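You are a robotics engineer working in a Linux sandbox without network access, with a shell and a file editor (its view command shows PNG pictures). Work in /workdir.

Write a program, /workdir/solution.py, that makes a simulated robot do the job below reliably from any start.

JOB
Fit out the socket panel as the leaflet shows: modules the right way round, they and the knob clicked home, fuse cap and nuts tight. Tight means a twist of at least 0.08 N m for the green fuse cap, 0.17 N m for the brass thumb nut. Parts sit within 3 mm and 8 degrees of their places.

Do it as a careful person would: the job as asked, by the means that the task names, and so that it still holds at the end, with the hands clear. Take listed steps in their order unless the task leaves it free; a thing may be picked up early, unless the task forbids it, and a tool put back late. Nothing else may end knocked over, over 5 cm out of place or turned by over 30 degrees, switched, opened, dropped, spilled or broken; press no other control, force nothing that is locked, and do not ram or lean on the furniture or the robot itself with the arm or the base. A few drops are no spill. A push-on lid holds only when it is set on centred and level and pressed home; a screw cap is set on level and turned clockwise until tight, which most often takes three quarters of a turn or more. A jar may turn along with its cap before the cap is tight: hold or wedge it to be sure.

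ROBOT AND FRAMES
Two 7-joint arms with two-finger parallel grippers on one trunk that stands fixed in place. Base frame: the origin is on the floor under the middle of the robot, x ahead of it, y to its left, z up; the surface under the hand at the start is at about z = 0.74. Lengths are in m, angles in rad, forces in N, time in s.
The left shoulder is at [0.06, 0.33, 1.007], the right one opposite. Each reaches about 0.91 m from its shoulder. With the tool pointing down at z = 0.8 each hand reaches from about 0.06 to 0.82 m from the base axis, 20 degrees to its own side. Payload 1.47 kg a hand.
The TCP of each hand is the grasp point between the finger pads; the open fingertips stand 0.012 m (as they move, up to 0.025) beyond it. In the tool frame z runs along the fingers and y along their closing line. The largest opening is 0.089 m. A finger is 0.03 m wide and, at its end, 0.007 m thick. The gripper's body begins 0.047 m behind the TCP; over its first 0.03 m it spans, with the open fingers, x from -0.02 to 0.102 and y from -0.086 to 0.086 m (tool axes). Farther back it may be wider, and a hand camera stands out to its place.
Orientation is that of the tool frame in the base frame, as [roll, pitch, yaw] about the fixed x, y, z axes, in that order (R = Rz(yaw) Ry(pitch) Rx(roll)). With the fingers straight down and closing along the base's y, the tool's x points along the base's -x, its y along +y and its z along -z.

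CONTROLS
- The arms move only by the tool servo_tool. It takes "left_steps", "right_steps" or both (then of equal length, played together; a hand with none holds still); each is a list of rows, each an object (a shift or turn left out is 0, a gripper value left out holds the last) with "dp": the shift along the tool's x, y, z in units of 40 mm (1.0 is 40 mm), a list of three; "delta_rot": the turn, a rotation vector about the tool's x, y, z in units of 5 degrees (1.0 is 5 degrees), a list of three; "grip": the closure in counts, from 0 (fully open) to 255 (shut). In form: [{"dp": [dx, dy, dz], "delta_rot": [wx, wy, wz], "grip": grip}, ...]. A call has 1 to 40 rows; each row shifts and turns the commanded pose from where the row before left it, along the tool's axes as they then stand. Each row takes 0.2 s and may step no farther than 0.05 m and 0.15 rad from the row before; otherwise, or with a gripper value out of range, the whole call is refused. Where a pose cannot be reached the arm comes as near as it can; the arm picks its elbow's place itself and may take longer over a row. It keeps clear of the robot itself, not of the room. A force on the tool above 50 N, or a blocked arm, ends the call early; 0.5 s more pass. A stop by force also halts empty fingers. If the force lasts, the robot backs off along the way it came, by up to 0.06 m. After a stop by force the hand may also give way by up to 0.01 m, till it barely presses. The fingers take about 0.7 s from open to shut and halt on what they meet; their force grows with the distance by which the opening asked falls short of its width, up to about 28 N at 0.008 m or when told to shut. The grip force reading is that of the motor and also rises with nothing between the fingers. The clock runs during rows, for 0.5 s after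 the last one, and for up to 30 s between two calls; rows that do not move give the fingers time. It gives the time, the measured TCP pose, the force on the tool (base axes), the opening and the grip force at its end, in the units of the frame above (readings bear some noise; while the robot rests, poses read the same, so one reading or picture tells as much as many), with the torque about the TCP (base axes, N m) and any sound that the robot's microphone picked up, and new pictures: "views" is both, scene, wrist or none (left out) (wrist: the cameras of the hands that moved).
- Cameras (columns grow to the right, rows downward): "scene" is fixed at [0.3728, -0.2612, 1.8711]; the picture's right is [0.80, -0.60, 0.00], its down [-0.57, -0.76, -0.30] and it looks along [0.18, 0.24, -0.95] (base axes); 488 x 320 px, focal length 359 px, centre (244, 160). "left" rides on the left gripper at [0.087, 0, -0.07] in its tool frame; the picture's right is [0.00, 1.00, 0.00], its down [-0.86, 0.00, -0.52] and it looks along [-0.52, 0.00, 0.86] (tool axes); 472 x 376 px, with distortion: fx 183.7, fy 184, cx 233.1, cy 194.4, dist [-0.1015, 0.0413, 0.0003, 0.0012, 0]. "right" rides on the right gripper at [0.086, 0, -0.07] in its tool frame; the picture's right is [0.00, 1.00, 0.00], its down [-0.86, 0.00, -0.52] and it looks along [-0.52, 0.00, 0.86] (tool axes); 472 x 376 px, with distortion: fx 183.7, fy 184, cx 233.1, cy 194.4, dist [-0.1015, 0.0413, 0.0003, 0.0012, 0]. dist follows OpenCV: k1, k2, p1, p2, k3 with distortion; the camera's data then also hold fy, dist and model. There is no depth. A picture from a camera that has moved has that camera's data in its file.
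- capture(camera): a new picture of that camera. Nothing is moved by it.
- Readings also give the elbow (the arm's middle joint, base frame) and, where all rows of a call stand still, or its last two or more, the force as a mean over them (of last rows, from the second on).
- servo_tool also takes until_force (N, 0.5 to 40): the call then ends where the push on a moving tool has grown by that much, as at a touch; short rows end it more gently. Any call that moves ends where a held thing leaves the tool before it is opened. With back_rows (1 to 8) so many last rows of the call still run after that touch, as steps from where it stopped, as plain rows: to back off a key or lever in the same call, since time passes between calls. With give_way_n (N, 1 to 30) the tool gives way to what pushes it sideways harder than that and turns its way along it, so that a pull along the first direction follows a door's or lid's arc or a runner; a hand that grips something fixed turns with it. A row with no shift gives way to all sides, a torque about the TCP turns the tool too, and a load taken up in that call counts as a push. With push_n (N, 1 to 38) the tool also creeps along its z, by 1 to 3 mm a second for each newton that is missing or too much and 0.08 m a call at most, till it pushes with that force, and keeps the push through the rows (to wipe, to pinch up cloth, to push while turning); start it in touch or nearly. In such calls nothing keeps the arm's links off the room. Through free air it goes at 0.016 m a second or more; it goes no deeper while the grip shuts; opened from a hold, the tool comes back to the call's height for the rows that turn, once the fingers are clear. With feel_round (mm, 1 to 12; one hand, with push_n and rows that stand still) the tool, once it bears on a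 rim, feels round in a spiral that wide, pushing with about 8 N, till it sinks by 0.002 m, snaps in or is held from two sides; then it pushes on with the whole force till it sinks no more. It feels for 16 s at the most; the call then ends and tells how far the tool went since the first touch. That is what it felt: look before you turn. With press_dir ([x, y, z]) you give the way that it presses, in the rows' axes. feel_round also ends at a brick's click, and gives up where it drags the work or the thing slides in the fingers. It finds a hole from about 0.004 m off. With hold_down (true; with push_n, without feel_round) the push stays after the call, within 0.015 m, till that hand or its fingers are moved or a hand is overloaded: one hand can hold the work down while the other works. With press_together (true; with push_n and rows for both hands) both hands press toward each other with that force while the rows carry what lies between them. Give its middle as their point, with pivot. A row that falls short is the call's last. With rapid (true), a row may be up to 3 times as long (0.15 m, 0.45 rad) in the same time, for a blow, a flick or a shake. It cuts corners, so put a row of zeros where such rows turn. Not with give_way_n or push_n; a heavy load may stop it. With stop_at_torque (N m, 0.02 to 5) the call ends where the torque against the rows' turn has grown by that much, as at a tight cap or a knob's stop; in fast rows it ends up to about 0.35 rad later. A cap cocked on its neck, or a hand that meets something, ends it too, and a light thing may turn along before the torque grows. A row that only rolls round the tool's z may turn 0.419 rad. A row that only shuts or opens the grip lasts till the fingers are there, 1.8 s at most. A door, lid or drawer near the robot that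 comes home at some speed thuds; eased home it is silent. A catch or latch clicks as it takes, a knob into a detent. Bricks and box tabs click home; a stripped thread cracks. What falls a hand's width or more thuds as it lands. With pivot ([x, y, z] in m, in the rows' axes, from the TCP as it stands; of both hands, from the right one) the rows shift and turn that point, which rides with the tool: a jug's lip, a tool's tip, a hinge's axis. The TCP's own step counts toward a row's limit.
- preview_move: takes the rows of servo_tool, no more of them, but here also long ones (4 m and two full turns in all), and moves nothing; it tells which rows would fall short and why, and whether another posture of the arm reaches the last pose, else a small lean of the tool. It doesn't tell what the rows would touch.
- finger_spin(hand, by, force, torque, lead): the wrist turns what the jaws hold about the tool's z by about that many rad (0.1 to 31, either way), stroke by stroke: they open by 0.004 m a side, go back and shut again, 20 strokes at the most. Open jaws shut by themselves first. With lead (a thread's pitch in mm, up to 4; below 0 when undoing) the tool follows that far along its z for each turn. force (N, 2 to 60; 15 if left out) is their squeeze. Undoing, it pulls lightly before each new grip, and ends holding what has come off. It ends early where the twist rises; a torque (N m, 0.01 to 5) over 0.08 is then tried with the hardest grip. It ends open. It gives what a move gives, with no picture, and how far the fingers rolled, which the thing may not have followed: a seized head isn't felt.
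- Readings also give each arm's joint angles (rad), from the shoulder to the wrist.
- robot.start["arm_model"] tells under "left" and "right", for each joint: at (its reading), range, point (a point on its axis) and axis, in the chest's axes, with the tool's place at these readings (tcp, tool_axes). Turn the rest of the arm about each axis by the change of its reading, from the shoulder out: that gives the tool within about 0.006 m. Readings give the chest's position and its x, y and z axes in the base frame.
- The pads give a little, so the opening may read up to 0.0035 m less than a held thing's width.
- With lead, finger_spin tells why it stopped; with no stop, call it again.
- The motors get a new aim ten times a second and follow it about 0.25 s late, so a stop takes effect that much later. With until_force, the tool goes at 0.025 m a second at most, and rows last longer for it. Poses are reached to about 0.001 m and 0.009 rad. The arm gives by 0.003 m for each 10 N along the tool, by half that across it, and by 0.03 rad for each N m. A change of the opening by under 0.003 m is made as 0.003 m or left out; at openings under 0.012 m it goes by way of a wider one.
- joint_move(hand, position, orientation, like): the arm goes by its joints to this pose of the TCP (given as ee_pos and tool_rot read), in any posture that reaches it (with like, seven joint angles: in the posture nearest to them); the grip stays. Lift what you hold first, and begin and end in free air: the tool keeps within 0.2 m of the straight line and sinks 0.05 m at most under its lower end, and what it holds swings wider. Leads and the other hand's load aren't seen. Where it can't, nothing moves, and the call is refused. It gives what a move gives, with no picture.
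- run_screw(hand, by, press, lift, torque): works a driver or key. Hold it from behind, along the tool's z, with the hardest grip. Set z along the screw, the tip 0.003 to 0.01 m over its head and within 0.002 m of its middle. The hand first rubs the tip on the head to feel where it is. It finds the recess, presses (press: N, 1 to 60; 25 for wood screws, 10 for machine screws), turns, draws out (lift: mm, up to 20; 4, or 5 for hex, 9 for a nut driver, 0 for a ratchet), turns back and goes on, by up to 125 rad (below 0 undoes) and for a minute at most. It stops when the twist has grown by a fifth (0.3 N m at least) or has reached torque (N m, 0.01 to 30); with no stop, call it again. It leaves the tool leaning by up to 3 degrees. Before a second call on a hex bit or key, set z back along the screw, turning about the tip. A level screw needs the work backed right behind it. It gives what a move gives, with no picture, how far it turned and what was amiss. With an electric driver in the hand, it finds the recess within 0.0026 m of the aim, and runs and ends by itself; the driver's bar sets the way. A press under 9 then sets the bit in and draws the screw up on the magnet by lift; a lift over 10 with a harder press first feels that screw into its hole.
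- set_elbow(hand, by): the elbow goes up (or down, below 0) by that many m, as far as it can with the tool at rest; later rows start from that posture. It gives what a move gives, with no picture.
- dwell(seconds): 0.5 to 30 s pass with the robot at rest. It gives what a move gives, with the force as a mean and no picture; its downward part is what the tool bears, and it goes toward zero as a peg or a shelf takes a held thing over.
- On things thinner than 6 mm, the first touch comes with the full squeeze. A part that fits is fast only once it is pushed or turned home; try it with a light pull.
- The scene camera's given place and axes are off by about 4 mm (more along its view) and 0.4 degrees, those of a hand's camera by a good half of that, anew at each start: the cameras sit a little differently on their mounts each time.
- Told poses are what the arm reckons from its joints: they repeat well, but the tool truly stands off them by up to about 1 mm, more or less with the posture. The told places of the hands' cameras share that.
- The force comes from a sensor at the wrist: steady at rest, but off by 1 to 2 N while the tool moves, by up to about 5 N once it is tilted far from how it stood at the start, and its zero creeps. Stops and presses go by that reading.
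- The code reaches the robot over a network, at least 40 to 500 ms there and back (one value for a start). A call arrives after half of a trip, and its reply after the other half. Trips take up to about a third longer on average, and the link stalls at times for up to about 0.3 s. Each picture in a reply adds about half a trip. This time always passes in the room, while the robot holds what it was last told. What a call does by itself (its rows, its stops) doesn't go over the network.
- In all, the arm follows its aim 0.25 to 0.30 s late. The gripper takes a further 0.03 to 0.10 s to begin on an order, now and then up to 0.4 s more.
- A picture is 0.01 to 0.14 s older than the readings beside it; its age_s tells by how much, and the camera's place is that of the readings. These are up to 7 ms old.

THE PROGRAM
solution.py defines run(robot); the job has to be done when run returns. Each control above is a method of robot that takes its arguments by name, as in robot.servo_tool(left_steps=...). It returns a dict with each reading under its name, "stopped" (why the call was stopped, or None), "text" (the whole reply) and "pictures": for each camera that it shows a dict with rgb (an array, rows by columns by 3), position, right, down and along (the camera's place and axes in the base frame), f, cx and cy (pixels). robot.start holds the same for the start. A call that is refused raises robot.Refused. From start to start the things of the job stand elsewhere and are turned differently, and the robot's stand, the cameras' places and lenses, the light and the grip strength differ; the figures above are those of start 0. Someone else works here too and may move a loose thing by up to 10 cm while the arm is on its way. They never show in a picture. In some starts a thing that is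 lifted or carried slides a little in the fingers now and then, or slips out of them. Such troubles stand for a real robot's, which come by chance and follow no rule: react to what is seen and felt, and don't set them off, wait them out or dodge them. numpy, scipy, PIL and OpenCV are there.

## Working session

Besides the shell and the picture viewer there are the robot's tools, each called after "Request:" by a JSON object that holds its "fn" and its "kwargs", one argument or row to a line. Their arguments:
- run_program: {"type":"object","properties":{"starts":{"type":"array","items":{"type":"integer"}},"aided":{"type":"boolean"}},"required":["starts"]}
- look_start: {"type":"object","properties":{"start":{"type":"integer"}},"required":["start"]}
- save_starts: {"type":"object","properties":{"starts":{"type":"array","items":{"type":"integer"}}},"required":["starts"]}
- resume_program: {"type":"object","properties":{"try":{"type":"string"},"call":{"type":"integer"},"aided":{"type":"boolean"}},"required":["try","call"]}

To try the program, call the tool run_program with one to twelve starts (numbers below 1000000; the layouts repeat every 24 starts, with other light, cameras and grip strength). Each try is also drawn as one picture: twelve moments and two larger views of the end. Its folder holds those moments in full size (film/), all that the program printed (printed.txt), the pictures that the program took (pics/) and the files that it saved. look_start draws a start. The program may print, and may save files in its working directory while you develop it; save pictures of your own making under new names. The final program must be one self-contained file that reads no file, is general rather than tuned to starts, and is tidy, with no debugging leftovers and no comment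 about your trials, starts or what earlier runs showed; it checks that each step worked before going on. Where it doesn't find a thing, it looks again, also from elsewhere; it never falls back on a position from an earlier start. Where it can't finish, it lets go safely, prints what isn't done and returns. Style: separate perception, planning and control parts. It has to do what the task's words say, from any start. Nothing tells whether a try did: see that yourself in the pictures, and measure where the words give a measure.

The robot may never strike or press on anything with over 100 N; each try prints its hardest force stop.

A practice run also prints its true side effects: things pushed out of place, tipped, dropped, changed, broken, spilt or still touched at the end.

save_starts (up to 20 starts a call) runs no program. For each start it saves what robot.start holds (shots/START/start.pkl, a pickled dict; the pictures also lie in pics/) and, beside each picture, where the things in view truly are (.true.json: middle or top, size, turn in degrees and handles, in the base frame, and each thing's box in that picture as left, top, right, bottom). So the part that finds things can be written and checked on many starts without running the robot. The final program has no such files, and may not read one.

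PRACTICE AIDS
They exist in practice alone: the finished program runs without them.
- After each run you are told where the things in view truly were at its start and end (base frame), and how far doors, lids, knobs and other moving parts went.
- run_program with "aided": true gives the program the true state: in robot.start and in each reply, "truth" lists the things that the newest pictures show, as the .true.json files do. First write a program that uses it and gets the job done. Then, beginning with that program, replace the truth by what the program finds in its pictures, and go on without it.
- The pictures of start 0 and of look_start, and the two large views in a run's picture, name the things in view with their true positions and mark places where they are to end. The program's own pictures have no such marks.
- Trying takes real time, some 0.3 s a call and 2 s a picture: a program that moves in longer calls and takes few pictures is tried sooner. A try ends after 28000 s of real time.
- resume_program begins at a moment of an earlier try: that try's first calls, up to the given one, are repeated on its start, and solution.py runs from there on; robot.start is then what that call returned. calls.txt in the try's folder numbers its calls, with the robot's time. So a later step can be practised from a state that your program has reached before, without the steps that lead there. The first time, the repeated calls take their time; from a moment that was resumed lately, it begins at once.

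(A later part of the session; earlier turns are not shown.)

```bash
cd /workdir; cat src/25_panel.py src/29_bench.py src/40_control.py
```

```text
class Grid:
    """A level grid over the bench."""

    def __init__(self, cell, low=(0.2, -0.75), high=(1.1, 0.85)):
        self.cell, self.low = cell, np.array(low)
        x, y = np.meshgrid(*(np.arange(a, b, cell) for a, b in zip(low, high)), indexing="ij")
        self.xy = np.dstack([x, y])
        self.shape = x.shape

    def at_height(self, z):
        return np.dstack([self.xy, np.full(self.shape, z)])

    def index(self, points):
        cells = np.rint((points[..., :2] - self.low) / self.cell).astype(int)
        return np.clip(cells[..., 0], 0, self.shape[0] - 1), np.clip(cells[..., 1], 0, self.shape[1] - 1)

    def outline(self, points):
        """The convex outline of the points, in the form that OpenCV draws with shift=4."""
        cells = (points[:, 1::-1] - self.low[::-1]) / self.cell
        return cv2.convexHull(np.rint(cells * 16).astype(np.int32))


def find_slab(views, kind_of_colour, shape, windows, z):
    """The level pose of the long shape whose top, at height z, stands out most by kind_of_colour(colours)."""
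    grid = Grid(3 * MM)
    total, count = np.zeros(grid.shape, np.float32), np.full(grid.shape, 0.3, np.float32)
    for view in views:
        pixels = view.project(grid.at_height(z))
        seen = sample(view.open_area(), pixels) > 0.99
        total += seen * (kind_of_colour(sample(view.colours(), pixels)) - 0.5)
        count += seen
    best = -np.inf, None
    offsets = np.dstack(np.mgrid[-85:86, -85:86]) * grid.cell
    for yaw in np.arange(-35, 35.1, 1.0) * DEG:
        local = offsets @ turn(yaw * EZ)[:2, :2]
        beyond = (np.abs(local) - shape.high[:2]).max(axis=2)
        kernel = (beyond < 0) - 1.0 * ((beyond >= 0) & (beyond < 12 * MM))
        for loop in windows:
            kernel[((local > loop.min(axis=0)[:2]) & (local < loop.max(axis=0)[:2])).all(axis=2)] = -1
        response = cv2.filter2D((total / count).astype(np.float32), -1, kernel.astype(np.float32))
        at = np.unravel_index(response.argmax(), grid.shape)
        if response[at] > best[0]:
            best = response[at], level_pose(*grid.xy[at], 0, yaw)
    return best[1]


def level_spread(shift, yaw, height=1e-5):
    return np.array([shift, shift, height, 1e-5, 1e-5, yaw])


def settle_slab(shape, rough, views):
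    """Fits a long level shape whose pose is known to about 15 mm and 2 degrees."""
    tries = [slide_search(shape, rough.turned(turn(yaw * DEG * EZ), rough.p), views, 16 * MM)
             for yaw in np.arange(-3, 3.1, 0.5)]
    return fit_pose(shape, max(tries, key=lambda t: t[0])[1], views, level_spread(3 * MM, DEG), (3, 2, 2))


def find_panel(views):
    """The panel's pose from views of the whole bench, or None."""
    rough = find_slab(views, lambda c: (c.mean(axis=2) < 0.58) * 1.0, PANEL, (), TABLE_Z + 25 * MM)
    pose = settle_slab(PANEL, rough.shifted(TABLE_Z * EZ), views)
    return pose if edge_match(PANEL, pose, views) > 0.25 else None


def calibrate(views, panel):
    """Finds the error of a hand camera's mount from views of the panel with the hand turned several ways."""
    panel = settle_slab(PANEL, panel, views)
    state = np.r_[np.zeros(6), panel.p[:2], heading(panel.R[:, 0])]

    def apply(x):
        for view in views:
            view.set_mount(x[:6])
        return level_pose(x[6], x[7], TABLE_Z, x[8])

    def misfit(x):
        pose = apply(x)
        rows = [((view.project(pose(points)) - found) * normals).sum(axis=1) * weight
                for view, points, found, normals, weight in matches]
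        return np.concatenate(rows + [x[:3] / (4 * MM), x[3:6] / (0.5 * DEG)])

    for reach in (5, 4, 3, 2, 1.5, 1.5):
        pose, matches = apply(state), []
        for view in views:
            points, pixels, normals, shade = edges_in_view(PANEL, pose, view)
            offset, clear = view.nearest_edges(pixels, normals, shade, reach)
            weight = clear * np.where(shade == 0, 0.4, 1)
            matches.append((view, pose.inverse()(points), pixels + normals * offset[:, None], normals, weight))
        state = least_squares(misfit, state, loss="cauchy", f_scale=reach / 4, x_scale=MM, max_nfev=10).x
    return state[:6], apply(state)



# The free part of the bench top, in the panel's frame: a wall bounds it on the right.
BENCH_LOW, BENCH_HIGH = np.array([-0.32, -0.595]), np.array([0.48, 0.6])
MAP = Grid(2 * MM, (0.1, -0.85), (1.15, 0.95))


class Bench:
    """What is known of the bench: the panel with what is fitted to it, the loose parts, and the rest."""

    def __init__(self, panel):
        self.panel = panel
        self.fitted, self.loose, self.fixtures = [], [], []
        self.rack = None
        far, left, _ = np.moveaxis(panel.inverse()(MAP.at_height(TABLE_Z)), -1, 0)
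        self.on_bench = far > BENCH_LOW[0]
        self.leaflet_area = (far > 0.27) & (np.abs(left) < 0.31)
        self.walls = np.where(left < BENCH_LOW[1], 2.0, TABLE_Z)
        self._set_clutter(TABLE_Z + 0.06 + 0.05 * (left > 0.45))

    def _set_clutter(self, heights):
        """The leaflet leans back, so behind its foot the clutter rises as a ramp."""
        behind = np.logical_or.accumulate(self.leaflet_area & (heights > TABLE_Z + MM), axis=0)
        ramp = TABLE_Z + 0.01 + 2.7 * MAP.cell * behind.cumsum(axis=0)
        self.clutter = np.where(behind, ramp, np.where(self.on_bench, heights, TABLE_Z)).astype(np.float32)

    def assembly(self):
        """The shapes of the panel and of what is fitted to it, with their poses in the panel's frame."""
        return [(PANEL, Pose()), (PANEL_FITTINGS, Pose())] + [(kind.shape, pose) for kind, pose in self.fitted]

    def shapes(self, without=None):
        return ([(shape, self.panel * pose) for shape, pose in self.assembly()] + self.fixtures
                + [(part.kind.shape, part.pose) for part in self.loose if part is not without])

    def heights(self, without=None):
        """The height of all known things over each cell of the map."""
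        heights = self.walls.astype(np.float32)
        tops = [pose(solid.corners) for shape, pose in self.shapes(without) for solid in shape.solids]
        for corners in sorted(tops, key=lambda c: c[:, 2].max()):
            cv2.fillConvexPoly(heights, MAP.outline(corners), float(corners[:, 2].max()), shift=4)
        return heights

    def view_of(self, part, view):
        """The view, knowing of the things that stand between its camera and the part."""
        around = part.centre + (part.pose(part.kind.skin) - part.centre) * (1.6, 1.6, 1)
        return view.behind([(shape, pose) for shape, pose in self.shapes(part) if shape is not RACK and any(
            solid.hides(pose.inverse()(around), pose.inverse()(view.eye)).any() for solid in shape.solids)])

    def of_kind(self, kind):
        return [part for part in self.loose if part.kind is kind]

    def find_parts(self, wanted, views):
        """Adds what the views show of the wanted parts, which map each kind to its number."""
        grid = Grid(2.5 * MM, self.panel.p[:2] + BENCH_LOW, self.panel.p[:2] + BENCH_HIGH)
        heights, found = self.heights(), []
        for kind, count in wanted.items():
            if kind in PLATES:
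                found.append(find_plate(kind, views, (TABLE_Z + RACK.high[2], TABLE_Z)))
                continue
            places = [place for place in sightings(kind, views, grid, TABLE_Z)
                      if heights[MAP.index(place)] < place[2] and self._may_hold_part(place)]
            found += [examine(kind, place, views, TABLE_Z) for place in places[:14 + 5 * count]]
        for part in sorted((part for part in found if part), key=lambda part: -part.match):
            apart = all(np.linalg.norm(part.centre - other.centre) > 18 * MM for other in self.loose)
            if part.match > FAIR_MATCH and apart and len(self.of_kind(part.kind)) < wanted[part.kind]:
                if part.kind not in PLATES:
                    orient(part)
                if part.match > GOOD_MATCH or (part.sure and part.kind.marks):
                    self.loose.append(part)

    def _may_hold_part(self, place):
        far, left, _ = self.panel.inverse()(place)
        return far < 0.3 or abs(left) > 0.2

    def find_surroundings(self, views):
        """Places the rack under the narrow plate and maps whatever else stands on the bench."""
        for plate in self.of_kind(NARROW_PLATE):
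            self.rack = level_pose(*plate.pose.p[:2], TABLE_Z, heading(plate.pose.R[:, 0]))
            self.fixtures.append((RACK, self.rack))
        coarse = Grid(4 * MM, MAP.low, MAP.xy[-1, -1] + MM)
        heights = ndimage.grey_opening(clutter_heights(views, self.shapes(), coarse), size=3)
        self._set_clutter(heights[coarse.index(MAP.xy)])

    def locate_panel(self, view, near, radius):
        """The panel's pose as one close view shows it around a point, which is given in the panel's frame."""
        shape = Shape.joined(self.assembly()[:1] + self.assembly()[2:], near, radius)
        return fit_pose(shape, self.panel, [view], level_spread(1.5 * MM, 0.3 * DEG))


# ======================================================================================================
# Control
# ======================================================================================================

STILL = {"dp": [0, 0, 0]}


class Mishap(Exception):
    """Something has not gone as planned; the step may be tried again."""


class Arm:
    """One arm. aim is the pose that it has been asked for, pose the one that it reads."""

    def __init__(self, robot, side):
        self.robot, self.side = robot, side
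        self.mount, self.camera = np.zeros(6), None
        self.parked, self.heard = False, ""
        self._read(robot.start)
        self.aim = self.pose
        self.chain = Chain(robot.start, side, self.pose)
        self.start_view = self._view(robot.start)

    def _read(self, reply):
        angles, place = reply[self.side + "_tool_rot"], reply[self.side + "_ee_pos"]
        self.pose = Pose(Rotation.from_euler("xyz", angles).as_matrix(), place)
        self.joints = np.array(reply[self.side + "_joint angles"])
        self.opening = reply[self.side + "_gripper_width"]
        self.heard += " " + str(reply.get("heard", ""))
        self.stopped = reply["stopped"]
        self.parked = False
        if self.stopped:
            self.aim = self.pose

    def _view(self, reply):
        view = View(reply["pictures"][self.side], self.mount, self.pose, self.opening)
        self.camera = self.pose.inverse() * view.pose
        return view

    def _stop(self):
        return Mishap(f"the {self.side} arm was {self.stopped.split(';')[0]}")

    def look(self):
        return self._view(self.robot.capture(camera=self.side))

    def rows(self, rows, **options):
        """Plays the rows; tells whether they ran to their end."""
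        for first in range(0, len(rows), 40):
            self._read(self.robot.servo_tool(**{self.side + "_steps": rows[first:first + 40]}, **options))
            if self.stopped:
                return False
        return True

    def _straight(self, goal, step=0.04):
        """The rows that take the aim straight to the goal."""
        change, self.aim = self.aim.inverse() * goal, goal
        turning = turn_vector(change.R)
        count = int(max(np.linalg.norm(change.p) / step, np.linalg.norm(turning) / 0.13)) + 1
        return [{"dp": (turn(-k * turning / count) @ change.p / count / 0.04).tolist(),
                 "delta_rot": (turning / count / (5 * DEG)).tolist()} for k in range(count)]

    def _rolling(self, angle, step=0.4):
        """The rows that roll the aim about the tool's z."""
        self.aim, count = self.aim * Pose(turn(angle * EZ)), int(abs(angle) / step) + 1
        return [{"delta_rot": [0, 0, angle / count / (5 * DEG)]}] * count

    def go(self, goal, step=0.04, rest=0, **options):
        """Moves straight to the goal; tells whether it came there without a stop."""
        return self.rows(self._straight(goal, step) + [STILL] * rest, **options)

    def move(self, goal, **options):
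        if not self.go(goal, **options):
            raise self._stop()

    def rise(self, by=HOVER):
        self.move(self.aim.shifted(by * EZ), step=0.02)

    def _joint_move(self, pose, joints, splits=2):
        """One move by the joints; where the robot refuses it, it is made in two halves."""
        try:
            self.aim = pose
            self._read(self.robot.joint_move(hand=self.side, position=pose.p.tolist(), like=joints.tolist(),
                                             orientation=Rotation.from_matrix(pose.R).as_euler("xyz").tolist()))
        except self.robot.Refused as refusal:
            self.aim = self.pose
            if not splits:
                raise Mishap(f"the {self.side} arm refused a move: {refusal}") from None
            halfway = (self.joints + joints) / 2
            self._joint_move(self.chain.follow(halfway)[0], halfway, splits - 1)
            if not self.stopped:
                self._joint_move(pose, joints, splits - 1)

    def swing(self, goal, joints):
        """Goes to the goal by the joints, to end in this posture. If something is in the way, it goes back."""
        before = self.pose, self.joints
        self._joint_move(goal, joints)
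        if self.stopped:
            stop = self._stop()
            if "left the tool" not in self.stopped:
                self._joint_move(*before)
            raise stop

    def trim(self, goal, shift=1.3 * MM, angle=0.7 * DEG, tries=2):
        """Takes out what the arm stands off the goal."""
        def off_by(most_shift, most_angle):
            return (np.linalg.norm((self.pose.p - goal.p) * (1, 1, 0.5)) > most_shift
                    or np.linalg.norm(turn_vector(self.pose.R.T @ goal.R)) > most_angle)

        for _ in range(tries):
            if off_by(shift, angle):
                self.aim = self.pose
                self.move(goal, rest=1)
        if off_by(4 * MM, 3 * DEG):
            self.aim = self.pose
            raise Mishap(f"the {self.side} arm falls short of its goal")

    def feel_down(self, goal, force=4, step=4 * MM):
        """Goes to the goal unless it touches something first; tells whether it did touch."""
        if self.go(goal, step=step, until_force=force):
            return False
        if "force" not in self.stopped:
            raise self._stop()
        return True

    def _push(self, seconds, **options):
        down = self.pose.R.T @ -EZ
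        self.rows([STILL] * round(seconds / 0.2), press_dir=down.round(4).tolist(), **options)
        self.aim = self.pose

    def feel_in(self, force, radius):
        """Feels round on a rim until the held part sinks in."""
        self._push(1, push_n=force, feel_round=radius)
        if not self.stopped:
            self.ease_off()

    def press(self, force, seconds):
        """Presses down, giving way to all sides."""
        self._push(seconds, push_n=force, give_way_n=min(force, 2))

    def ease_off(self):
        self.press(1, 1.6)

    def set_opening(self, opening):
        self.rows([{"grip": closure(opening)}])

    def reach_round(self, goal, opening, lift):
        """Opens the fingers and rolls them, lifted, to the goal; tells whether they came there."""
        back = twist(self.side, self.aim) - twist(self.side, goal)
        rows = [{"grip": closure(opening)}] + self._straight(goal.shifted(lift * EZ) * Pose(turn(-back * EZ)))
        return self.rows(rows + [STILL] + self._rolling(back) + self._straight(goal) + [STILL])

    def wring(self, angle, sink, step, torque):
        """Shuts the fingers and rolls them clockwise; gives how far, and whether the twist has risen to torque.

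        Both are done in one call, so that the twist counts from its reading with the fingers open.
        """
        before = twist(self.side, self.pose)
        rows = [{"grip": closure(0)}] + self._straight(self.aim.shifted(-sink * EZ)) + self._rolling(angle, step)
        self.rows(rows, stop_at_torque=torque)
        return before - twist(self.side, self.pose), "torque" in (self.stopped or "")


def closure(opening):
    return int(np.clip(round(255 * (1 - opening / FULL_OPENING)), 0, 255))
```

```bash
cd /workdir; cat src/30_plan.py
```

```text
# ======================================================================================================
# Planning
# ======================================================================================================

SIDES = ("left", "right")
SHOULDERS = {"left": np.array([0.06, 0.33, 1.007]), "right": np.array([0.06, -0.33, 1.007])}
PARKING = {"left": np.array([0.33, 0.33, 1.0]), "right": np.array([0.33, -0.33, 1.0])}
RELAY_COST = 1.0  # the cost of putting a part down and taking it up again; all costs are in this unit
HOVER = 0.045


def hand_turn(yaw, lean):
    """The tool's axes with its camera on the side yaw and the fingers leaning by lean toward that side."""
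    cy, sy, cl, sl = np.cos(yaw), np.sin(yaw), np.cos(lean), np.sin(lean)
    return np.array([[cy * cl, sy, cy * sl], [sy * cl, -cy, sy * sl], [sl, 0, -cl]])


def yaw_of(pose):
    return heading(pose.R[:, 1]) + np.pi / 2


def lean_of(pose):
    return angle_between(pose.R[:, 2], -EZ)


def azimuth(side, point):
    return heading(point - SHOULDERS[side])


def twist(side, pose):
    """About how far the last joint stands from the middle of its range."""
    return wrap(yaw_of(pose) - azimuth(side, pose.p))


def strain(side, pose):
    """Near 0 for a pose that the arm takes with ease, over 1 for one at its limits."""
    wrist = pose.p - 0.247 * pose.R[:, 2]
    offset = wrist - SHOULDERS[side]
    along = offset @ pose.R[:, 2]
    across = np.sqrt(max(offset @ offset - along ** 2, 0))
    stretch, twisted = np.hypot(along, across - 0.076), abs(twist(side, pose))
    lean = lean_of(pose)
    from_other_hand = np.linalg.norm(wrist - PARKING[side] * (1, -1, 1))
    beyond = max(stretch - 0.627, 0.5 * (0.29 - across), 0.3 * (0.25 - offset[0]), 0.5 * (0.29 - from_other_hand),
                 0.1 * (twisted - 160 * DEG + 0.5 * lean), 0.1 * (lean - 14 * DEG - twisted) * (lean > 55 * DEG), 0)
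    return (beyond / 0.012) ** 2 + 0.1 * (twisted / np.pi) ** 2 + 0.05 * (stretch / 0.63) ** 6 + max(0.4 - across, 0)


class Room:
    """The heights that a hand has to keep above while it deals with one part, and the poses that have failed."""

    def __init__(self, bench, without=None, failed=()):
        self.failed = list(failed)
        known, clutter = bench.heights(without), bench.clutter.copy()
        for part in bench.loose:
            cv2.fillConvexPoly(clutter, MAP.outline(part.centre + (part.corners - part.centre) * 1.8), TABLE_Z, shift=4)
        self.panel, self.rack = bench.panel, bench.rack
        self.tight = self._widened(np.maximum(known, clutter), 2 * MM)
        self.roomy = self._widened(self.tight, 6 * MM)
        self.wide = self._widened(self.roomy, 6 * MM)
        self._space = None

    @staticmethod
    def _widened(heights, by):
        size = 2 * round(by / MAP.cell) + 1
        return cv2.dilate(heights, cv2.getStructuringElement(cv2.MORPH_ELLIPSE, (size, size)))

    @staticmethod
    def depth(heights, points):
        """How far the points reach under the heights; below 0 where they are clear."""
        return float((heights[MAP.index(points)] - points[:, 2]).max())

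    def effort(self, side, pose):
        """The strain of coming down to the pose, and more where a pose like it has failed."""
        failures = sum(np.linalg.norm(other.p - pose.p) < 0.03
                       and np.linalg.norm(turn_vector(other.R.T @ pose.R)) < 20 * DEG for other in self.failed)
        return max(strain(side, pose), strain(side, pose.shifted(HOVER * EZ))) + 0.6 * failures

    def crowding(self, pose, opening, load=None):
        """Near 0 where the hand and the points of its load are well clear, over 1 where they would touch."""
        fingers, body = pose(finger_points(opening)), pose(HAND_BODY)
        touching = max(self.depth(self.tight, fingers), self.depth(self.roomy, body) + 2 * MM)
        if load is not None:
            touching = max(touching, self.depth(self.tight, pose(load)) - 1.5 * MM)
        near = max(self.depth(self.roomy, fingers), self.depth(self.wide, body) + 10 * MM)
        return 2 * np.sqrt(max(touching, 0) / MM) + 0.3 * np.clip(near / (5 * MM), 0, 1)

    def headroom(self, pose, opening, load=None):
        """How much higher the hand has to be to travel safely."""
        points = np.vstack([finger_points(opening), HAND_BODY] + ([] if load is None else [load]))
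        points = pose(points)
        return max(self.depth(self.roomy, points), TABLE_Z + 0.026 - points[:, 2].min()) + 0.018

    def free_spots(self):
        """Places on the bench in front of the panel that both arms reach, with their costs, best first."""
        if self._space is None:
            self._space = ndimage.distance_transform_edt(self.tight < TABLE_Z + MM) * MAP.cell
        spots = [np.array([self.panel.p[0] - back, y, TABLE_Z])
                 for back in (0.13, 0.16, 0.19, 0.22) for y in np.arange(-0.16, 0.161, 0.04)]
        costs = [(max(0.075 - self._space[MAP.index(spot)], 0) / 0.03) ** 2
                 + np.linalg.norm(spot - (self.panel.p[0] - 0.16, 0, TABLE_Z)) for spot in spots]
        return sorted(zip(costs, spots), key=lambda entry: entry[0])


class Chain:
    """The joints of an arm, as the robot describes them at its start."""

    def __init__(self, start, side, tool):
        model = start["arm_model"][side]
        chest = Pose(np.transpose(start["chest axes"]), start["chest position"])
        self.side, self.tool = side, tool
        self.points, self.axes = chest(model["point"]), unit(model["axis"]) @ chest.R.T
        self.zero = np.array(model["at"])
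        self.low, self.high = np.transpose(model["range"]) + [[0.12], [-0.12]]
        self.low[5] = -35 * DEG  # bent back any farther, the hand comes near the forearm

    def follow(self, joints):
        """The tool's pose at these joint angles, and its rates of shift and turn with each of them."""
        link, points, axes = Pose(), [], []
        for point, axis, angle in zip(self.points, self.axes, joints - self.zero):
            points.append(link(point))
            axes.append(link.R @ axis)
            link = link * Pose().turned(turn(angle * axis), point)
        tool = link * self.tool
        return tool, np.hstack([np.cross(axes, tool.p - np.array(points)), axes]).T

    def settle(self, pose, joints, wanted, weights):
        """The joint angles for the pose that lie nearest to the wanted ones, and how badly they do."""
        scale = np.array([300, 300, 300, 100, 100, 100])

        def misfit(q):
            tool = self.follow(q)[0]
            return np.r_[scale * np.r_[tool.p - pose.p, turn_vector(tool.R @ pose.R.T)], weights * (q - wanted)]

        found = least_squares(misfit, np.clip(joints, self.low, self.high), bounds=(self.low, self.high),
                              jac=lambda q: np.vstack([scale[:, None] * self.follow(q)[1], np.diag(weights)]),
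                              ftol=1e-4, max_nfev=60)
        return found.x, found.cost

    def posture(self, pose, near=None):
        """The joint angles for the pose with the elbow straight up and the wrist's joints far from their ends."""
        sense = -self.axes[0, 2]
        guess = np.array([-sense * azimuth(self.side, pose.p), 0.5, 0, 1.8, 0, 1, sense * twist(self.side, pose)])
        guesses = [guess + bend * np.eye(7)[4] for bend in (0, -1.2, 1.2)] if near is None else [near]
        weights = np.array([0.01, 0.01, 1, 0.01, 0.35, 0.01, 0.12])
        return min((self.settle(pose, q, np.zeros(7), weights) for q in guesses), key=lambda found: found[1])[0]


def plan_route(chain, joints, start, goal, room, opening, load=None):
    """A way from start to goal: how far to rise first, and the poses and postures to swing through then.

    The last of these poses lies straight over the goal.
    """
    heights = np.array([0, 0.012, 0.025, 0.04, 0.06, 0.09, 0.13])
    final = chain.posture(goal)
    firsts = [chain.settle(start.shifted(h * EZ), joints, joints, np.full(7, 0.3))[0] for h in heights]
    lasts = [chain.posture(goal.shifted(h * EZ), final) for h in heights]

    def shortfall(a, b):
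        steps = np.linspace(a, b, int(np.abs(b - a).max() / (6 * DEG) + np.abs(b - a)[:4].max() / (3 * DEG)) + 2)
        return max(0.0, *(room.headroom(chain.follow(q)[0], opening, load) for q in steps))

    best = np.inf, None
    for i, j in sorted(np.ndindex(len(heights), len(heights)), key=lambda ij: heights[list(ij)].sum()):
        if heights[i] + heights[j] >= best[0]:
            break
        cost = heights[i] + heights[j] + 50 * shortfall(firsts[i], lasts[j])
        if cost < best[0]:
            best = cost, (heights[i], [(goal.shifted(heights[j] * EZ), lasts[j])])
    if best[0] > 0.3:
        middle = Pose(hand_turn(0, 0), (0.47, 0.5 * SHOULDERS[chain.side][1], 1.0))
        over = chain.posture(middle)
        cost = 0.3 + 50 * (shortfall(firsts[-2], over) + shortfall(over, lasts[-2]))
        if cost < best[0]:
            best = cost, (heights[-2], [(middle, over), (goal.shifted(heights[-2] * EZ), lasts[-2])])
    return best[1] if best[0] < 1 else None


def plan_look(point, direction, distance, camera, room, heights):
    """An arm and a pose from which its camera sees the point over the heights, about from the direction."""
    options = []
    for yaw in np.arange(24) * 15 * DEG:
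        for lean in np.array([-15, 0, 15, 30, 45, 60]) * DEG:
            R = hand_turn(yaw, lean)
            for aim in (-0.35, 0, 0.2):
                sight = R @ camera.R @ unit((0, aim, 1))
                hidden = room.depth(heights, point - 5 * MM * EZ - np.outer(np.arange(0.01, 0.09, 0.004), sight))
                miss = 3 * angle_between(-sight, direction) ** 2 + 0.2 * abs(aim) + np.clip(hidden / 0.01, 0, 1.5)
                for farther in (1, 1.25, 1.6) if miss < 4 else ():
                    pose = Pose(R, point - sight * distance * farther - R @ camera.p)
                    options += [(miss + farther + strain(side, pose), side, pose) for side in SIDES]
    best = np.inf, None, None
    for cost, side, pose in sorted(options, key=lambda option: option[0]):
        if cost >= best[0]:
            break
        cost += 100 * max(room.headroom(pose, FULL_OPENING), 0)
        if cost < best[0]:
            best = cost, side, pose
    return best[1:]


def plan_touch(point, room):
    """An arm and a pose in which its shut fingertips stand on the point."""
    poses = [Pose(hand_turn(yaw, 0), point + fingertip(0) * EZ) for yaw in np.arange(24) * 15 * DEG]
    return min(((side, pose) for side in SIDES for pose in poses),
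               key=lambda option: room.effort(*option) + room.crowding(option[1].shifted(5 * MM * EZ), 0))


@dataclass(eq=False)
class Grasp:
    """A way to take a part; hold is the tool's pose in the part's frame."""
    side: str
    hold: Pose
    width: float
    opening: float
    cost: float
    askew: bool = False


@dataclass(eq=False)
class Move:
    """A grasp and the pose that the part is to be brought to: in its seat, or else on the bench."""
    grasp: Grasp
    end: Pose
    cost: float
    seats: bool


def pinch(middle, yaw, lean, low, contact, width):
    """The tool's pose with the pads on a part at the height contact and their lowest corner at low."""
    R, slope, depth = hand_turn(yaw, lean), max(np.tan(abs(lean)), 1e-6), contact - low
    cover = min(depth / slope, 30 * MM / np.cos(lean) - depth * slope) - depth * slope
    way = 1 if lean >= 0 else -1
    corner = np.r_[middle[:2] - way * cover / 2 * np.array([np.cos(yaw), np.sin(yaw)]), low]
    return Pose(R, corner - R @ (-way * 15 * MM, 0, fingertip(width)))


def pinches(part, leans, grip_height, slides, askew):
    """Yields tool poses on the part, each with the width between the pads, a cost and whether it is askew."""
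    kind, corners = part.kind, part.pose(part.kind.body.corners)
    foot, top = corners[:, 2].min(), corners[:, 2].max()
    low = foot + grip_height if grip_height else max(foot + (0.1 if kind is FUSE else 1.5) * MM, top - 20 * MM)
    on_its_side = kind.round and abs(part.pose.R[2, 2]) < 0.5
    contact = part.centre[2] if on_its_side else low + 0.65 * (top - low)
    base = heading(part.pose.R[:, 2] if abs(part.pose.R[2, 2]) < 0.5 else part.pose.R[:, 0])
    for step in range(24):
        yaw, off = base + step * 15 * DEG, min(step % 6, -step % 6) if on_its_side or not kind.round else 0
        ahead, across = hand_turn(yaw, 0).T[:2]
        span = (part.corners - part.centre) @ across
        width, on_face = np.ptp(span), np.ptp(span) > np.ptp(corners @ across) + MM
        if (askew or not off) and width < 0.07:
            for lean in leans:
                for slide in slides:
                    middle = part.centre + slide * ahead + (span.min() + width / 2) * across
                    cost = 0.6 * lean ** 2 + 10 * abs(slide) + 0.3 * on_face + (0.5 + 0.15 * off if off else 0)
                    yield pinch(middle, yaw, lean, low, contact, width), width, cost, bool(off)


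def rib_pinches(plate):
    """Tool poses on the rib between the two middle windows of the wide plate."""
    for yaw in heading(plate.pose.R[:, 0]) + np.array([0, np.pi]):
        for lean in np.array([0, 10, 20, 30]) * DEG:
            pose = pinch(plate.centre, yaw, lean, plate.pose.p[2] + MM, plate.centre[2] + 2 * MM, 13 * MM)
            yield pose, 13 * MM, 0.6 * lean ** 2, False


def rate_grasps(part, candidates, room):
    """The candidates as grasps of either arm, best first."""
    grasps, back = [], part.pose.inverse()
    for pose, width, cost, askew in candidates:
        efforts = {side: room.effort(side, pose) for side in SIDES}
        if min(efforts.values()) > 4:
            continue
        closed = room.crowding(pose, width)
        crowding, opening = min((max(closed, room.crowding(pose, width + 2 * gap)) + extra, width + 2 * gap)
                                for gap, extra in ((7 * MM, 0), (4.5 * MM, 0.1), (2.5 * MM, 0.35)))
        grasps += [Grasp(side, back * pose, width, opening, cost + crowding + efforts[side], askew) for side in SIDES]
    return sorted(grasps, key=lambda grasp: grasp.cost)


def plan_seating(part, seat, room):
    """The best move that takes the part straight to its seat, or None."""
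    kind, target = part.kind, room.panel * seat.pose
    if part.upright:
        leans = {FUSE: (0, 10, 20, 30, 40), NARROW_PLATE: (0, 8, 15), WIDE_PLATE: (0, 8, 15)}.get(kind, (0,))
        slides = (0, -12, 12) if kind in PLATES else (0,) if kind.round else (0, -5, 5)
        candidates = pinches(part, np.array(leans) * DEG, kind.grip_height * MM,
                             np.array(slides) * MM, False)
    elif kind is FUSE:
        candidates = pinches(part, np.array([60, 66, 72]) * DEG, 0, [-11 * MM], False)
    else:
        return None
    ends = [target * level_pose(0, 0, 0, yaw) for yaw in np.arange(24 if kind.round else 1) * 15 * DEG]
    best = None
    for grasp in rate_grasps(part, candidates, room):
        if best and grasp.cost >= best.cost:
            break
        for end in ends:
            pose = end * grasp.hold
            cost = grasp.cost + room.effort(grasp.side, pose)
            if lean_of(pose) < 70 * DEG and (best is None or cost < best.cost):
                cost += room.crowding(pose, grasp.width + 6 * MM)
                if best is None or cost < best.cost:
                    best = Move(grasp, end, cost, True)
    return best


def plan_setting_down(kind, grasp, lean, room, count):
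    """Costs and poses, best first, in which the hand can set its part down while it leans by lean."""
    load, options, spots = grasp.hold.inverse()(kind.skin), [], room.free_spots()[:count]
    if kind in PLATES and room.rack:
        spots.append((-0.3, room.rack((-4 * MM, 0, RACK.high[2]))))
    for spot_cost, spot in spots:
        for yaw in heading(room.panel.R[:, 0]) + np.arange(24) * 15 * DEG:
            R = hand_turn(yaw, lean) @ grasp.hold.R.T
            if kind in PLATES and R[:, 0] @ room.panel.R[:, 0] < 0.99:
                continue
            end = resting(kind, R, spot, spot[2])
            pose = end * grasp.hold
            cost = spot_cost + room.effort(grasp.side, pose)
            if cost < 3:
                options.append((cost + room.crowding(pose, grasp.width + 10 * MM, load), end))
    return sorted(options, key=lambda option: option[0])


def standing_up_grasps(part, room):
    """The grasps in which a quarter turn about the closing line, camera upward, brings the part's top nearer to up."""
    def suits(pose, width, *_):
        top, camera_side = part.pose.R[:, 2], turn(yaw_of(pose) * EZ)[:, 0]
        over_bench = (pose(finger_points(width)) @ camera_side).min() - (part.corners @ camera_side).min()
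        return over_bench > 2.5 * MM and (top @ camera_side > 0.9 or top[2] < -0.9)

    candidates = pinches(part, np.array([-25, -18]) * DEG, 1.5 * MM, np.arange(0, 14, 2.6) * MM, False)
    return rate_grasps(part, [candidate for candidate in candidates if suits(*candidate)], room)


def cost_to_go(part, seat, room):
    """About what it will cost to bring the part to its seat."""
    move = plan_seating(part, seat, room)
    costs = [move.cost if move else np.inf]
    if not part.upright and part.kind is not FUSE:
        relays = 2 if part.pose.R[2, 2] < -0.9 else 1
        costs += [relays * RELAY_COST + grasp.cost for grasp in standing_up_grasps(part, room)[:1]]
    return min(costs + [6.0])


def plan_move(part, seat, room):
    """The next move for the part: to its seat, or to the bench in front of the panel on the way there."""
    best = plan_seating(part, seat, room)
    if best and (best.cost < RELAY_COST or (part.kind is FUSE and part.upright)):
        return best
    kind = part.kind
    if kind in PLATES:
        candidates = rib_pinches(part) if kind is WIDE_PLATE else pinches(
            part, np.array([15, 25, 35]) * DEG, MM, np.array([0, -20, 20]) * MM, False)
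    else:
        candidates = pinches(part, np.arange(0, 51, 10) * DEG, 0, np.array([0, -5, 5]) * MM, True)
    ways = [(grasp, 0) for grasp in rate_grasps(part, candidates, room)[:3]]
    if not part.upright and kind is not FUSE:
        ways = [(grasp, np.pi / 2) for grasp in standing_up_grasps(part, room)[:3]] + ways
    at_present = cost_to_go(part, seat, room)
    for grasp, tip in ways:
        lean = np.arcsin(np.clip((part.pose * grasp.hold).R[2, 0], -1, 1)) + tip
        least = grasp.cost + RELAY_COST + (0 if tip or part.upright or kind is FUSE else RELAY_COST)
        for cost, end in plan_setting_down(kind, grasp, lean, room, 12 if tip or kind in PLATES else 5)[:20]:
            if best and least + cost > best.cost - 0.45:
                break
            afterwards = cost_to_go(Part(kind, end), seat, room)
            cost += grasp.cost + RELAY_COST + afterwards
            if (tip or afterwards < at_present - 0.2) and (best is None or cost < best.cost):
                best = Move(grasp, end, cost, False)
    return best
```

```bash
cd /workdir; cat src/50_job.py
```

```text
# ======================================================================================================
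# The job
# ======================================================================================================

PARTS = {SOCKET: 3, CHARGER: 1, TIMER: 1, WHITE_SWITCH: 4, RED_SWITCH: 1, PILOT: 1, KNOB: 1, FUSE_STAND: 1,
         CAP: 1, NARROW_PLATE: 1, WIDE_PLATE: 1, NUT: 4}

# For the left hand, in the panel's frame: the TCP's place and height, the hand's twist and its lean.
SURVEY = [(-0.12, 0.10, 0.90, 110, 0), (0.02, 0.07, 0.90, 10, 0), (0.04, 0.18, 0.90, -110, 0),
          (0.24, 0.39, 0.90, 0, 30), (0.06, 0.34, 0.90, 0, 30), (-0.12, 0.32, 0.90, 0, 15)]


class GivenUp(Exception):
    """A step cannot be done."""


class Job:
    def __init__(self, robot):
        self.robot = robot
        self.arms = {side: Arm(robot, side) for side in SIDES}
        self.wanted = dict(PARTS)
        self.bench = None
        self.done = []
        self.random = np.random.default_rng(0)
        self.held = None  # the part in a hand, with its grasp

    # ---- getting about

    def travel(self, arm, goal, room, opening=None, load=None):
        """Brings the arm to the goal, with the other one parked. load holds the points of a held part."""
        for other in self.arms.values():
            if other is not arm:
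                self.park(other, room)
        self.route(arm, goal, room, opening, load)

    @staticmethod
    def route(arm, goal, room, opening=None, load=None):
        route = plan_route(arm.chain, arm.joints, arm.pose, goal, room, opening or arm.opening, load)
        if route is None:
            raise Mishap(f"there is no clear way for the {arm.side} arm")
        rise, swings = route
        if rise:
            arm.rise(rise)
        if opening and abs(opening - arm.opening) > 2 * MM:
            arm.set_opening(opening)
        for pose, joints in swings:
            arm.swing(pose, joints)
        if arm.aim.p[2] > goal.p[2]:
            arm.move(goal, rest=1)
        arm.trim(goal, 4 * MM, 3 * DEG, 1)

    def park(self, arm, room):
        if not arm.parked:
            self.route(arm, Pose(hand_turn(0, 0), PARKING[arm.side]), room)
            arm.parked = True

    # ---- looking

    def look_round(self, arm):
        """Views of this arm's half of the bench and of the panel."""
        room, views = Room(self.bench), []
        mirror = 1 if arm.side == "left" else -1
        for far, left, z, twisted, lean in SURVEY:
            place = np.r_[self.bench.panel((far, mirror * left, 0))[:2], z]
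            yaw = azimuth(arm.side, place) + mirror * twisted * DEG
            self.travel(arm, Pose(hand_turn(yaw, lean * DEG), place), room, FULL_OPENING)
            views.append(arm.look())
        return views

    def survey(self):
        """Finds the panel, calibrates the hand cameras on it, and finds the parts."""
        views = [View(self.robot.start["pictures"]["scene"])] + [arm.start_view for arm in self.arms.values()]
        for arm in self.arms.values():
            place = np.array([0.42, 0.8 * SHOULDERS[arm.side][1], 1.04])
            towards = azimuth(arm.side, place)
            arm.move(Pose(turn(wrap(towards - azimuth(arm.side, arm.aim.p)) * EZ) @ arm.aim.R, place))
            ready = Pose(hand_turn(towards, 0), place)
            arm.swing(ready, arm.chain.posture(ready))
        panel = find_panel(views) or find_panel(views + [arm.look() for arm in self.arms.values()])
        if panel is None:
            raise GivenUp("the panel was not found")
        self.bench, views, panels = Bench(panel), [], []
        for arm in self.arms.values():
            own = self.look_round(arm)
            arm.mount, panel = calibrate(own, self.bench.panel)
            views += own
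            panels.append(np.r_[panel.p, heading(panel.R[:, 0])])
        self.bench = Bench(level_pose(*np.mean(panels, axis=0)))
        self.bench.find_parts(self.wanted, views)
        self.bench.find_surroundings(views)

    def look_at(self, point, direction, distance, part=None):
        """A view of the point, or of the part there; no two of them are taken from quite the same direction."""
        room, direction = Room(self.bench), unit(unit(direction) + self.random.normal(0, 0.1, 3))
        side, pose = plan_look(point, direction, distance, self.arms["left"].camera, room, self.bench.heights(part))
        self.travel(self.arms[side], pose, room, FULL_OPENING)
        return self.arms[side].look()

    def search(self, kind, near):
        """Looks for parts of the kind: first around the point near, then all over the bench."""
        wanted, known = {kind: self.wanted[kind]}, len(self.bench.of_kind(kind))
        if near is not None:
            views = []
            for direction in ((-0.2, 0.3, 1), (0.2, -0.3, 1)):
                views.append(self.look_at(np.r_[near[:2], TABLE_Z], direction, 0.26))
                self.bench.find_parts(wanted, views)
                if len(self.bench.of_kind(kind)) > known:
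                    return
        views = [view for arm in self.arms.values() for view in self.look_round(arm)]
        self.bench.find_parts(wanted, views)

    def lose(self, part):
        """Forgets a part that is not where it was thought to be, and looks for it."""
        self.bench.loose.remove(part)
        self.search(part.kind, part.centre)

    def inspect(self, part):
        """Looks at the part from one side after another until its way round is known."""
        for _ in range(8):
            if part.sure:
                return
            face = part.pose.R[:, 2]
            if not part.kind.marks:
                direction = EZ + (0.7 * unit(SHOULDERS["left"] - part.centre) if abs(face[2]) > 0.5 else 0)
            elif face[2] < -0.5:
                break
            else:
                direction = 1.2 * EZ + face
            if not find_again(part, self.bench.view_of(part, self.look_at(part.centre, direction, 0.16, part))):
                self.lose(part)
                raise Mishap(f"the {part.kind.name} is not where it was")
            orient(part)

    # ---- taking and putting down

    def confirm(self, part, view):
        """Checks in a view from close by that the part still lies where and as it was planned."""
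        before, view = part.pose, self.bench.view_of(part, view)
        if not find_again(part, view):
            self.lose(part)
            raise Mishap(f"the {part.kind.name} is not where it was")
        if np.linalg.norm(part.pose.p - before.p) > 7 * MM:
            part.views, part.sure = [view], part.kind in PLATES
            raise Mishap(f"the {part.kind.name} has been moved")
        if part.kind.marks and part.upright and face_evidence(part.kind, part.pose, [view]) < 0:
            part.views = [view]
            orient(part)
            if np.linalg.norm(turn_vector(before.R.T @ part.pose.R)) > 30 * DEG:
                raise Mishap(f"the {part.kind.name} lies another way round")

    def pick(self, part, grasp, room):
        """Takes the part and lifts it. The fuse is taken from its stand, which stays."""
        arm = self.arms[grasp.side]
        self.travel(arm, (part.pose * grasp.hold).shifted(HOVER * EZ), room, grasp.opening)
        stand = None if part in self.bench.loose else self.bench.of_kind(FUSE_STAND)[0]
        self.confirm(stand or part, arm.look())
        if stand:
            part.pose.p = stand.pose(FUSE_IN_STAND.p)
        goal = part.pose * grasp.hold
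        above = goal.shifted((part.corners[:, 2].max() + 6 * MM - goal(finger_points(grasp.opening))[:, 2].min()) * EZ)
        arm.move(above, rest=1)
        arm.trim(above)
        thin = np.ptp(part.corners[:, 2]) < 7 * MM  # then the fingertips have to stand on the bench
        if arm.feel_down(goal.shifted(-2 * MM * thin * EZ), 5, 2 * MM if thin else 4 * MM):
            if arm.pose.p[2] - goal.p[2] > 3 * MM:
                raise Mishap(f"the fingers met something on their way to the {part.kind.name}")
            if not thin:
                arm.rise(MM)
        arm.set_opening(0)
        if abs(arm.opening - grasp.width) > (0.5 * grasp.width if grasp.askew else 4 * MM):
            arm.set_opening(max(grasp.opening, arm.opening + 4 * MM))
            raise Mishap(f"the fingers did not close on the {part.kind.name} as planned")
        stood_off = goal.R.T @ (arm.pose.p - goal.p) * (1, 0, 1)  # the pads centre the part between them
        grasp.hold, grasp.width = grasp.hold * Pose(p=stood_off), arm.opening
        self.held = part, grasp
        if stand:
            self.bench.loose.remove(stand)
            self.bench.fixtures.append((FUSE_STAND.body, stand.pose))
            self.bench.loose.append(part)
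            self.wanted[FUSE] = self.wanted.pop(FUSE_STAND)
        arm.rise(0.03)

    def carry(self, part, grasp, end, height, room):
        """Brings the held part to this height over its end pose and looks how it is held; gives the view."""
        arm = self.arms[grasp.side]
        load = grasp.hold.inverse()(part.kind.skin)
        self.travel(arm, end.shifted(height * EZ) * grasp.hold, room, load=load)
        if arm.opening < 0.5 * grasp.width:
            raise Mishap(f"the {part.kind.name} has slipped out")
        view = arm.look()
        part.pose = find_held(part.kind, arm.pose * grasp.hold.inverse(), view)
        grasp.hold = part.pose.inverse() * arm.pose
        return view

    def let_go(self, grasp, gap):
        arm = self.arms[grasp.side]
        arm.set_opening(grasp.width + 2 * gap)
        self.held = None
        arm.rise()

    def set_down(self, part, grasp, end, room):
        """Puts the held part on the bench."""
        arm = self.arms[grasp.side]
        self.carry(part, grasp, end, 0.03, room)
        goal, floor = end * grasp.hold, end(part.kind.body.corners)[:, 2].min()
        if arm.feel_down(goal.shifted(8 * MM * EZ), 5) and arm.pose.p[2] - goal.p[2] > 12 * MM:
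            raise Mishap(f"something lies where the {part.kind.name} was to be put down")
        if not arm.stopped:
            arm.feel_down(goal.shifted(-6 * MM * EZ), 3, 2 * MM)
        part.pose = resting(part.kind, end.R, (arm.pose * grasp.hold.inverse())(part.kind.body.centre), floor)
        part.views, part.sure = [], part.sure and not grasp.askew
        self.let_go(grasp, 6 * MM)
        if grasp.askew:
            self.lose(part)

    # ---- fitting

    def offer(self, part, grasp, seat, end, room):
        """Lowers the held part onto its seat until it bears; gives the tool's pose for the part fully home."""
        arm, entry = self.arms[grasp.side], (seat.rim - seat.foot) * MM
        in_panel = self.bench.panel.inverse() * end
        view = self.carry(part, grasp, end, entry + 0.016, room)
        view = view.behind([(part.kind.shape, part.pose)])
        panel = self.bench.locate_panel(view, seat.pose.p, 0.3 if part.kind in PLATES else 0.11)
        home = panel * in_panel * grasp.hold
        above = home.shifted((entry + 4 * MM) * EZ)
        arm.move(above, step=0.01, rest=1)
        if part.kind in PLATES:
            arm.trim(above, 0.4 * MM, 0.15 * DEG, 4)
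        else:
            arm.trim(above)
        arm.heard = ""
        arm.feel_down(home.shifted(-4 * MM * EZ), 4, 2 * MM)
        return home

    def insert(self, part, grasp, seat, end, room):
        """Brings the held part into the mouth of its seat; gives the pose that the part has when it is home."""
        arm = self.arms[grasp.side]
        for _ in range(3):
            home = self.offer(part, grasp, seat, end, room)
            if arm.pose.p[2] - home.p[2] > seat.entered * MM or seat.kind is NUT:
                arm.feel_in(10, 4)
            if arm.pose.p[2] - home.p[2] < seat.entered * MM:
                return home * grasp.hold.inverse()
            arm.rise(0.02)
        raise Mishap(f"{seat} did not go in")

    def feel_seated(self, part, seat):
        """Checks with the shut fingertips that the part is down in its seat, and presses one home that clicks."""
        room = Room(self.bench)
        side, pose = plan_touch(part.pose(part.kind.shape.high * EZ), room)
        arm = self.arms[side]
        self.travel(arm, pose.shifted(0.03 * EZ), room, MM)
        touched = arm.feel_down(pose.shifted(-8 * MM * EZ), 3, 3 * MM)
        if touched and seat.fastening == "click":
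            arm.press(38, 2.6)
            arm.ease_off()
        proud = arm.pose.p[2] - pose.p[2]
        arm.rise()
        if not touched:
            self.lose(part)
            raise Mishap(f"{seat} is not in its place")
        if proud > 2 * MM:
            part.pose = part.pose.shifted(proud * EZ)
            raise Mishap(f"{seat} is not fully down")

    def stroke(self, part, grasp, seat, turned, angle, step, torque):
        """Turns a part on its thread by half a turn; gives how far it went and whether the twist has risen to torque.

        The stroke begins and ends with the fingers across the panel, where they have room to open.
        """
        arm, lead = self.arms[grasp.side], seat.pitch * MM / (2 * np.pi)
        height = part.kind.grip_height * MM + fingertip(grasp.width) + max(2 * np.pi * seat.turns - turned, 0) * lead
        start = Pose(hand_turn(heading(self.bench.panel.R[:, 0]) + angle / 2, 0), part.pose.p + height * EZ)
        if not arm.reach_round(start, grasp.width + 6.5 * MM, 9 * MM):
            return 0.0, False
        rolled, risen = arm.wring(angle, angle * lead, step, torque)
        if arm.opening < 0.5 * grasp.width:
            raise Mishap(f"{seat} is gone")
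        return rolled, risen

    def screw_home(self, part, grasp, seat):
        """Turns the held part down until it twice stands its torque; if that comes too soon or never, takes it off."""
        arm, full = self.arms[grasp.side], 2 * np.pi * seat.turns
        turned, stood = 0.0, 0
        for _ in range(2 * seat.turns + 8):
            step = 0.4 if turned < full - 4 else 0.12
            margin = 1.5 if turned < full + 4 else 1.2  # weak fingers slip before they reach the first
            rolled, risen = self.stroke(part, grasp, seat, turned, np.pi, step, margin * seat.torque)
            turned, stood = turned + rolled, stood + 1 if risen else 0
            if stood == 2:
                break
        if stood == 2 and turned > 0.85 * full:
            return self.let_go(grasp, 3 * MM)
        for left in np.arange(min(turned, full), -2 * np.pi, -np.pi):
            self.stroke(part, grasp, seat, left, -np.pi, 0.4, 1.0)
        if arm.go(arm.aim.shifted(0.012 * EZ), step=3 * MM, until_force=6):
            raise Mishap(f"{seat} did not screw down")
        self.let_go(grasp, 3 * MM)
        raise GivenUp(f"{seat} is stuck on its thread")

    def fit(self, part, grasp, seat, end, room):
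        """Brings the held part home in its seat and lets go of it."""
        arm = self.arms[grasp.side]
        part.pose = self.insert(part, grasp, seat, end, room)
        if seat.fastening == "thread":
            return self.screw_home(part, grasp, seat)
        if seat.fastening == "click":
            for _ in range(2):
                if "snap" not in arm.heard:
                    arm.press(38, 2.6)
            arm.ease_off()
        self.let_go(grasp, 3.5 * MM)
        if part.kind not in PLATES and "snap" not in arm.heard:
            self.feel_seated(part, seat)

    def next_part(self, seat):
        """The loose part for the seat; the fuse is given as it stands in its stand."""
        kind = FUSE_STAND if seat.kind is FUSE and FUSE_STAND in self.wanted else seat.kind
        if not self.bench.of_kind(kind):
            self.search(kind, None)
        if not self.bench.of_kind(kind):
            raise Mishap(f"the {seat.kind.name} was not found")
        in_front = np.array([self.bench.panel.p[0] - 0.16, 0, TABLE_Z])
        part = min(self.bench.of_kind(kind), key=lambda p: np.linalg.norm(p.centre - in_front))
        return Part(FUSE, part.pose * FUSE_IN_STAND, sure=True) if kind is FUSE_STAND else part

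    def recover(self, failed):
        """Lifts the hands clear; puts down a part that is still held, and looks for one that has fallen."""
        for arm in self.arms.values():
            if not arm.parked:
                arm.aim = arm.pose
                arm.rise(0.03)
        if self.held:
            part, grasp = self.held
            arm, room = self.arms[grasp.side], Room(self.bench, part, failed)
            part.pose = arm.pose * grasp.hold.inverse()
            if arm.opening < 0.5 * grasp.width:
                self.held = None
                self.lose(part)
                return
            lean = np.arcsin(np.clip(arm.pose.R[2, 0], -1, 1))
            places = plan_setting_down(part.kind, grasp, lean, room, 12)
            if not places:
                raise GivenUp(f"there is no place to put down the {part.kind.name}")
            grasp.askew = True
            failed.append(places[0][1] * grasp.hold)
            self.set_down(part, grasp, places[0][1], room)
            failed.pop()

    def advance(self, seat, failed):
        """Makes the next move with a part for the seat; tells whether the part is now fitted.

        The pose that the hand is on its way to is kept in failed until it has done its work there.
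        """
        part = self.next_part(seat)
        self.inspect(part)
        room = Room(self.bench, part if part in self.bench.loose else self.bench.of_kind(FUSE_STAND)[0], failed)
        move = plan_move(part, seat, room)
        if move is None:
            raise GivenUp(f"the {part.kind.name} is out of reach")
        failed.append(part.pose * move.grasp.hold)
        self.pick(part, move.grasp, room)
        failed[-1] = move.end * move.grasp.hold
        if move.seats:
            self.fit(part, move.grasp, seat, move.end, room)
            self.bench.loose.remove(part)
        else:
            self.set_down(part, move.grasp, move.end, room)
        failed.pop()
        return move.seats

    def fill(self, seat):
        """Does one step of the leaflet."""
        troubled, failed = False, []
        for _ in range(16):
            try:
                if troubled:
                    self.recover(failed)
                troubled = False
                if self.advance(seat, failed):
                    self.bench.fitted.append((seat.kind, seat.pose))
                    self.wanted[seat.kind] -= 1
                    self.done.append(seat)
                    return
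            except Mishap as mishap:
                print(f"Trying again: {mishap}.")
                troubled = True
        raise GivenUp(f"{seat} could not be fitted")

    def release(self):
        """Lowers a part that is still held until it bears, and lets go of it."""
        if self.held:
            grasp = self.held[1]
            arm = self.arms[grasp.side]
            arm.aim = arm.pose
            arm.feel_down(arm.pose.shifted((TABLE_Z - arm.pose.p[2]) * EZ), 3)
            self.let_go(grasp, 6 * MM)

    def finish(self):
        """Leaves both hands empty and clear of the work."""
        steps = [self.release] + [lambda arm=arm: self.park(arm, Room(self.bench)) for arm in self.arms.values()]
        for step in steps if self.bench else ():
            try:
                step()
            except Mishap as mishap:
                print(f"While clearing away: {mishap}.")


def run(robot):
    job = Job(robot)
    try:
        job.survey()
        for seat in LEAFLET:
            job.fill(seat)
    except (GivenUp, Mishap) as reason:
        print(f"Stopping: {reason}.")
    job.finish()
    left = [seat.kind.name for seat in LEAFLET if seat not in job.done]
    print("Not fitted: " + ", ".join(left) + "." if left else "The panel is fitted out.")
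```

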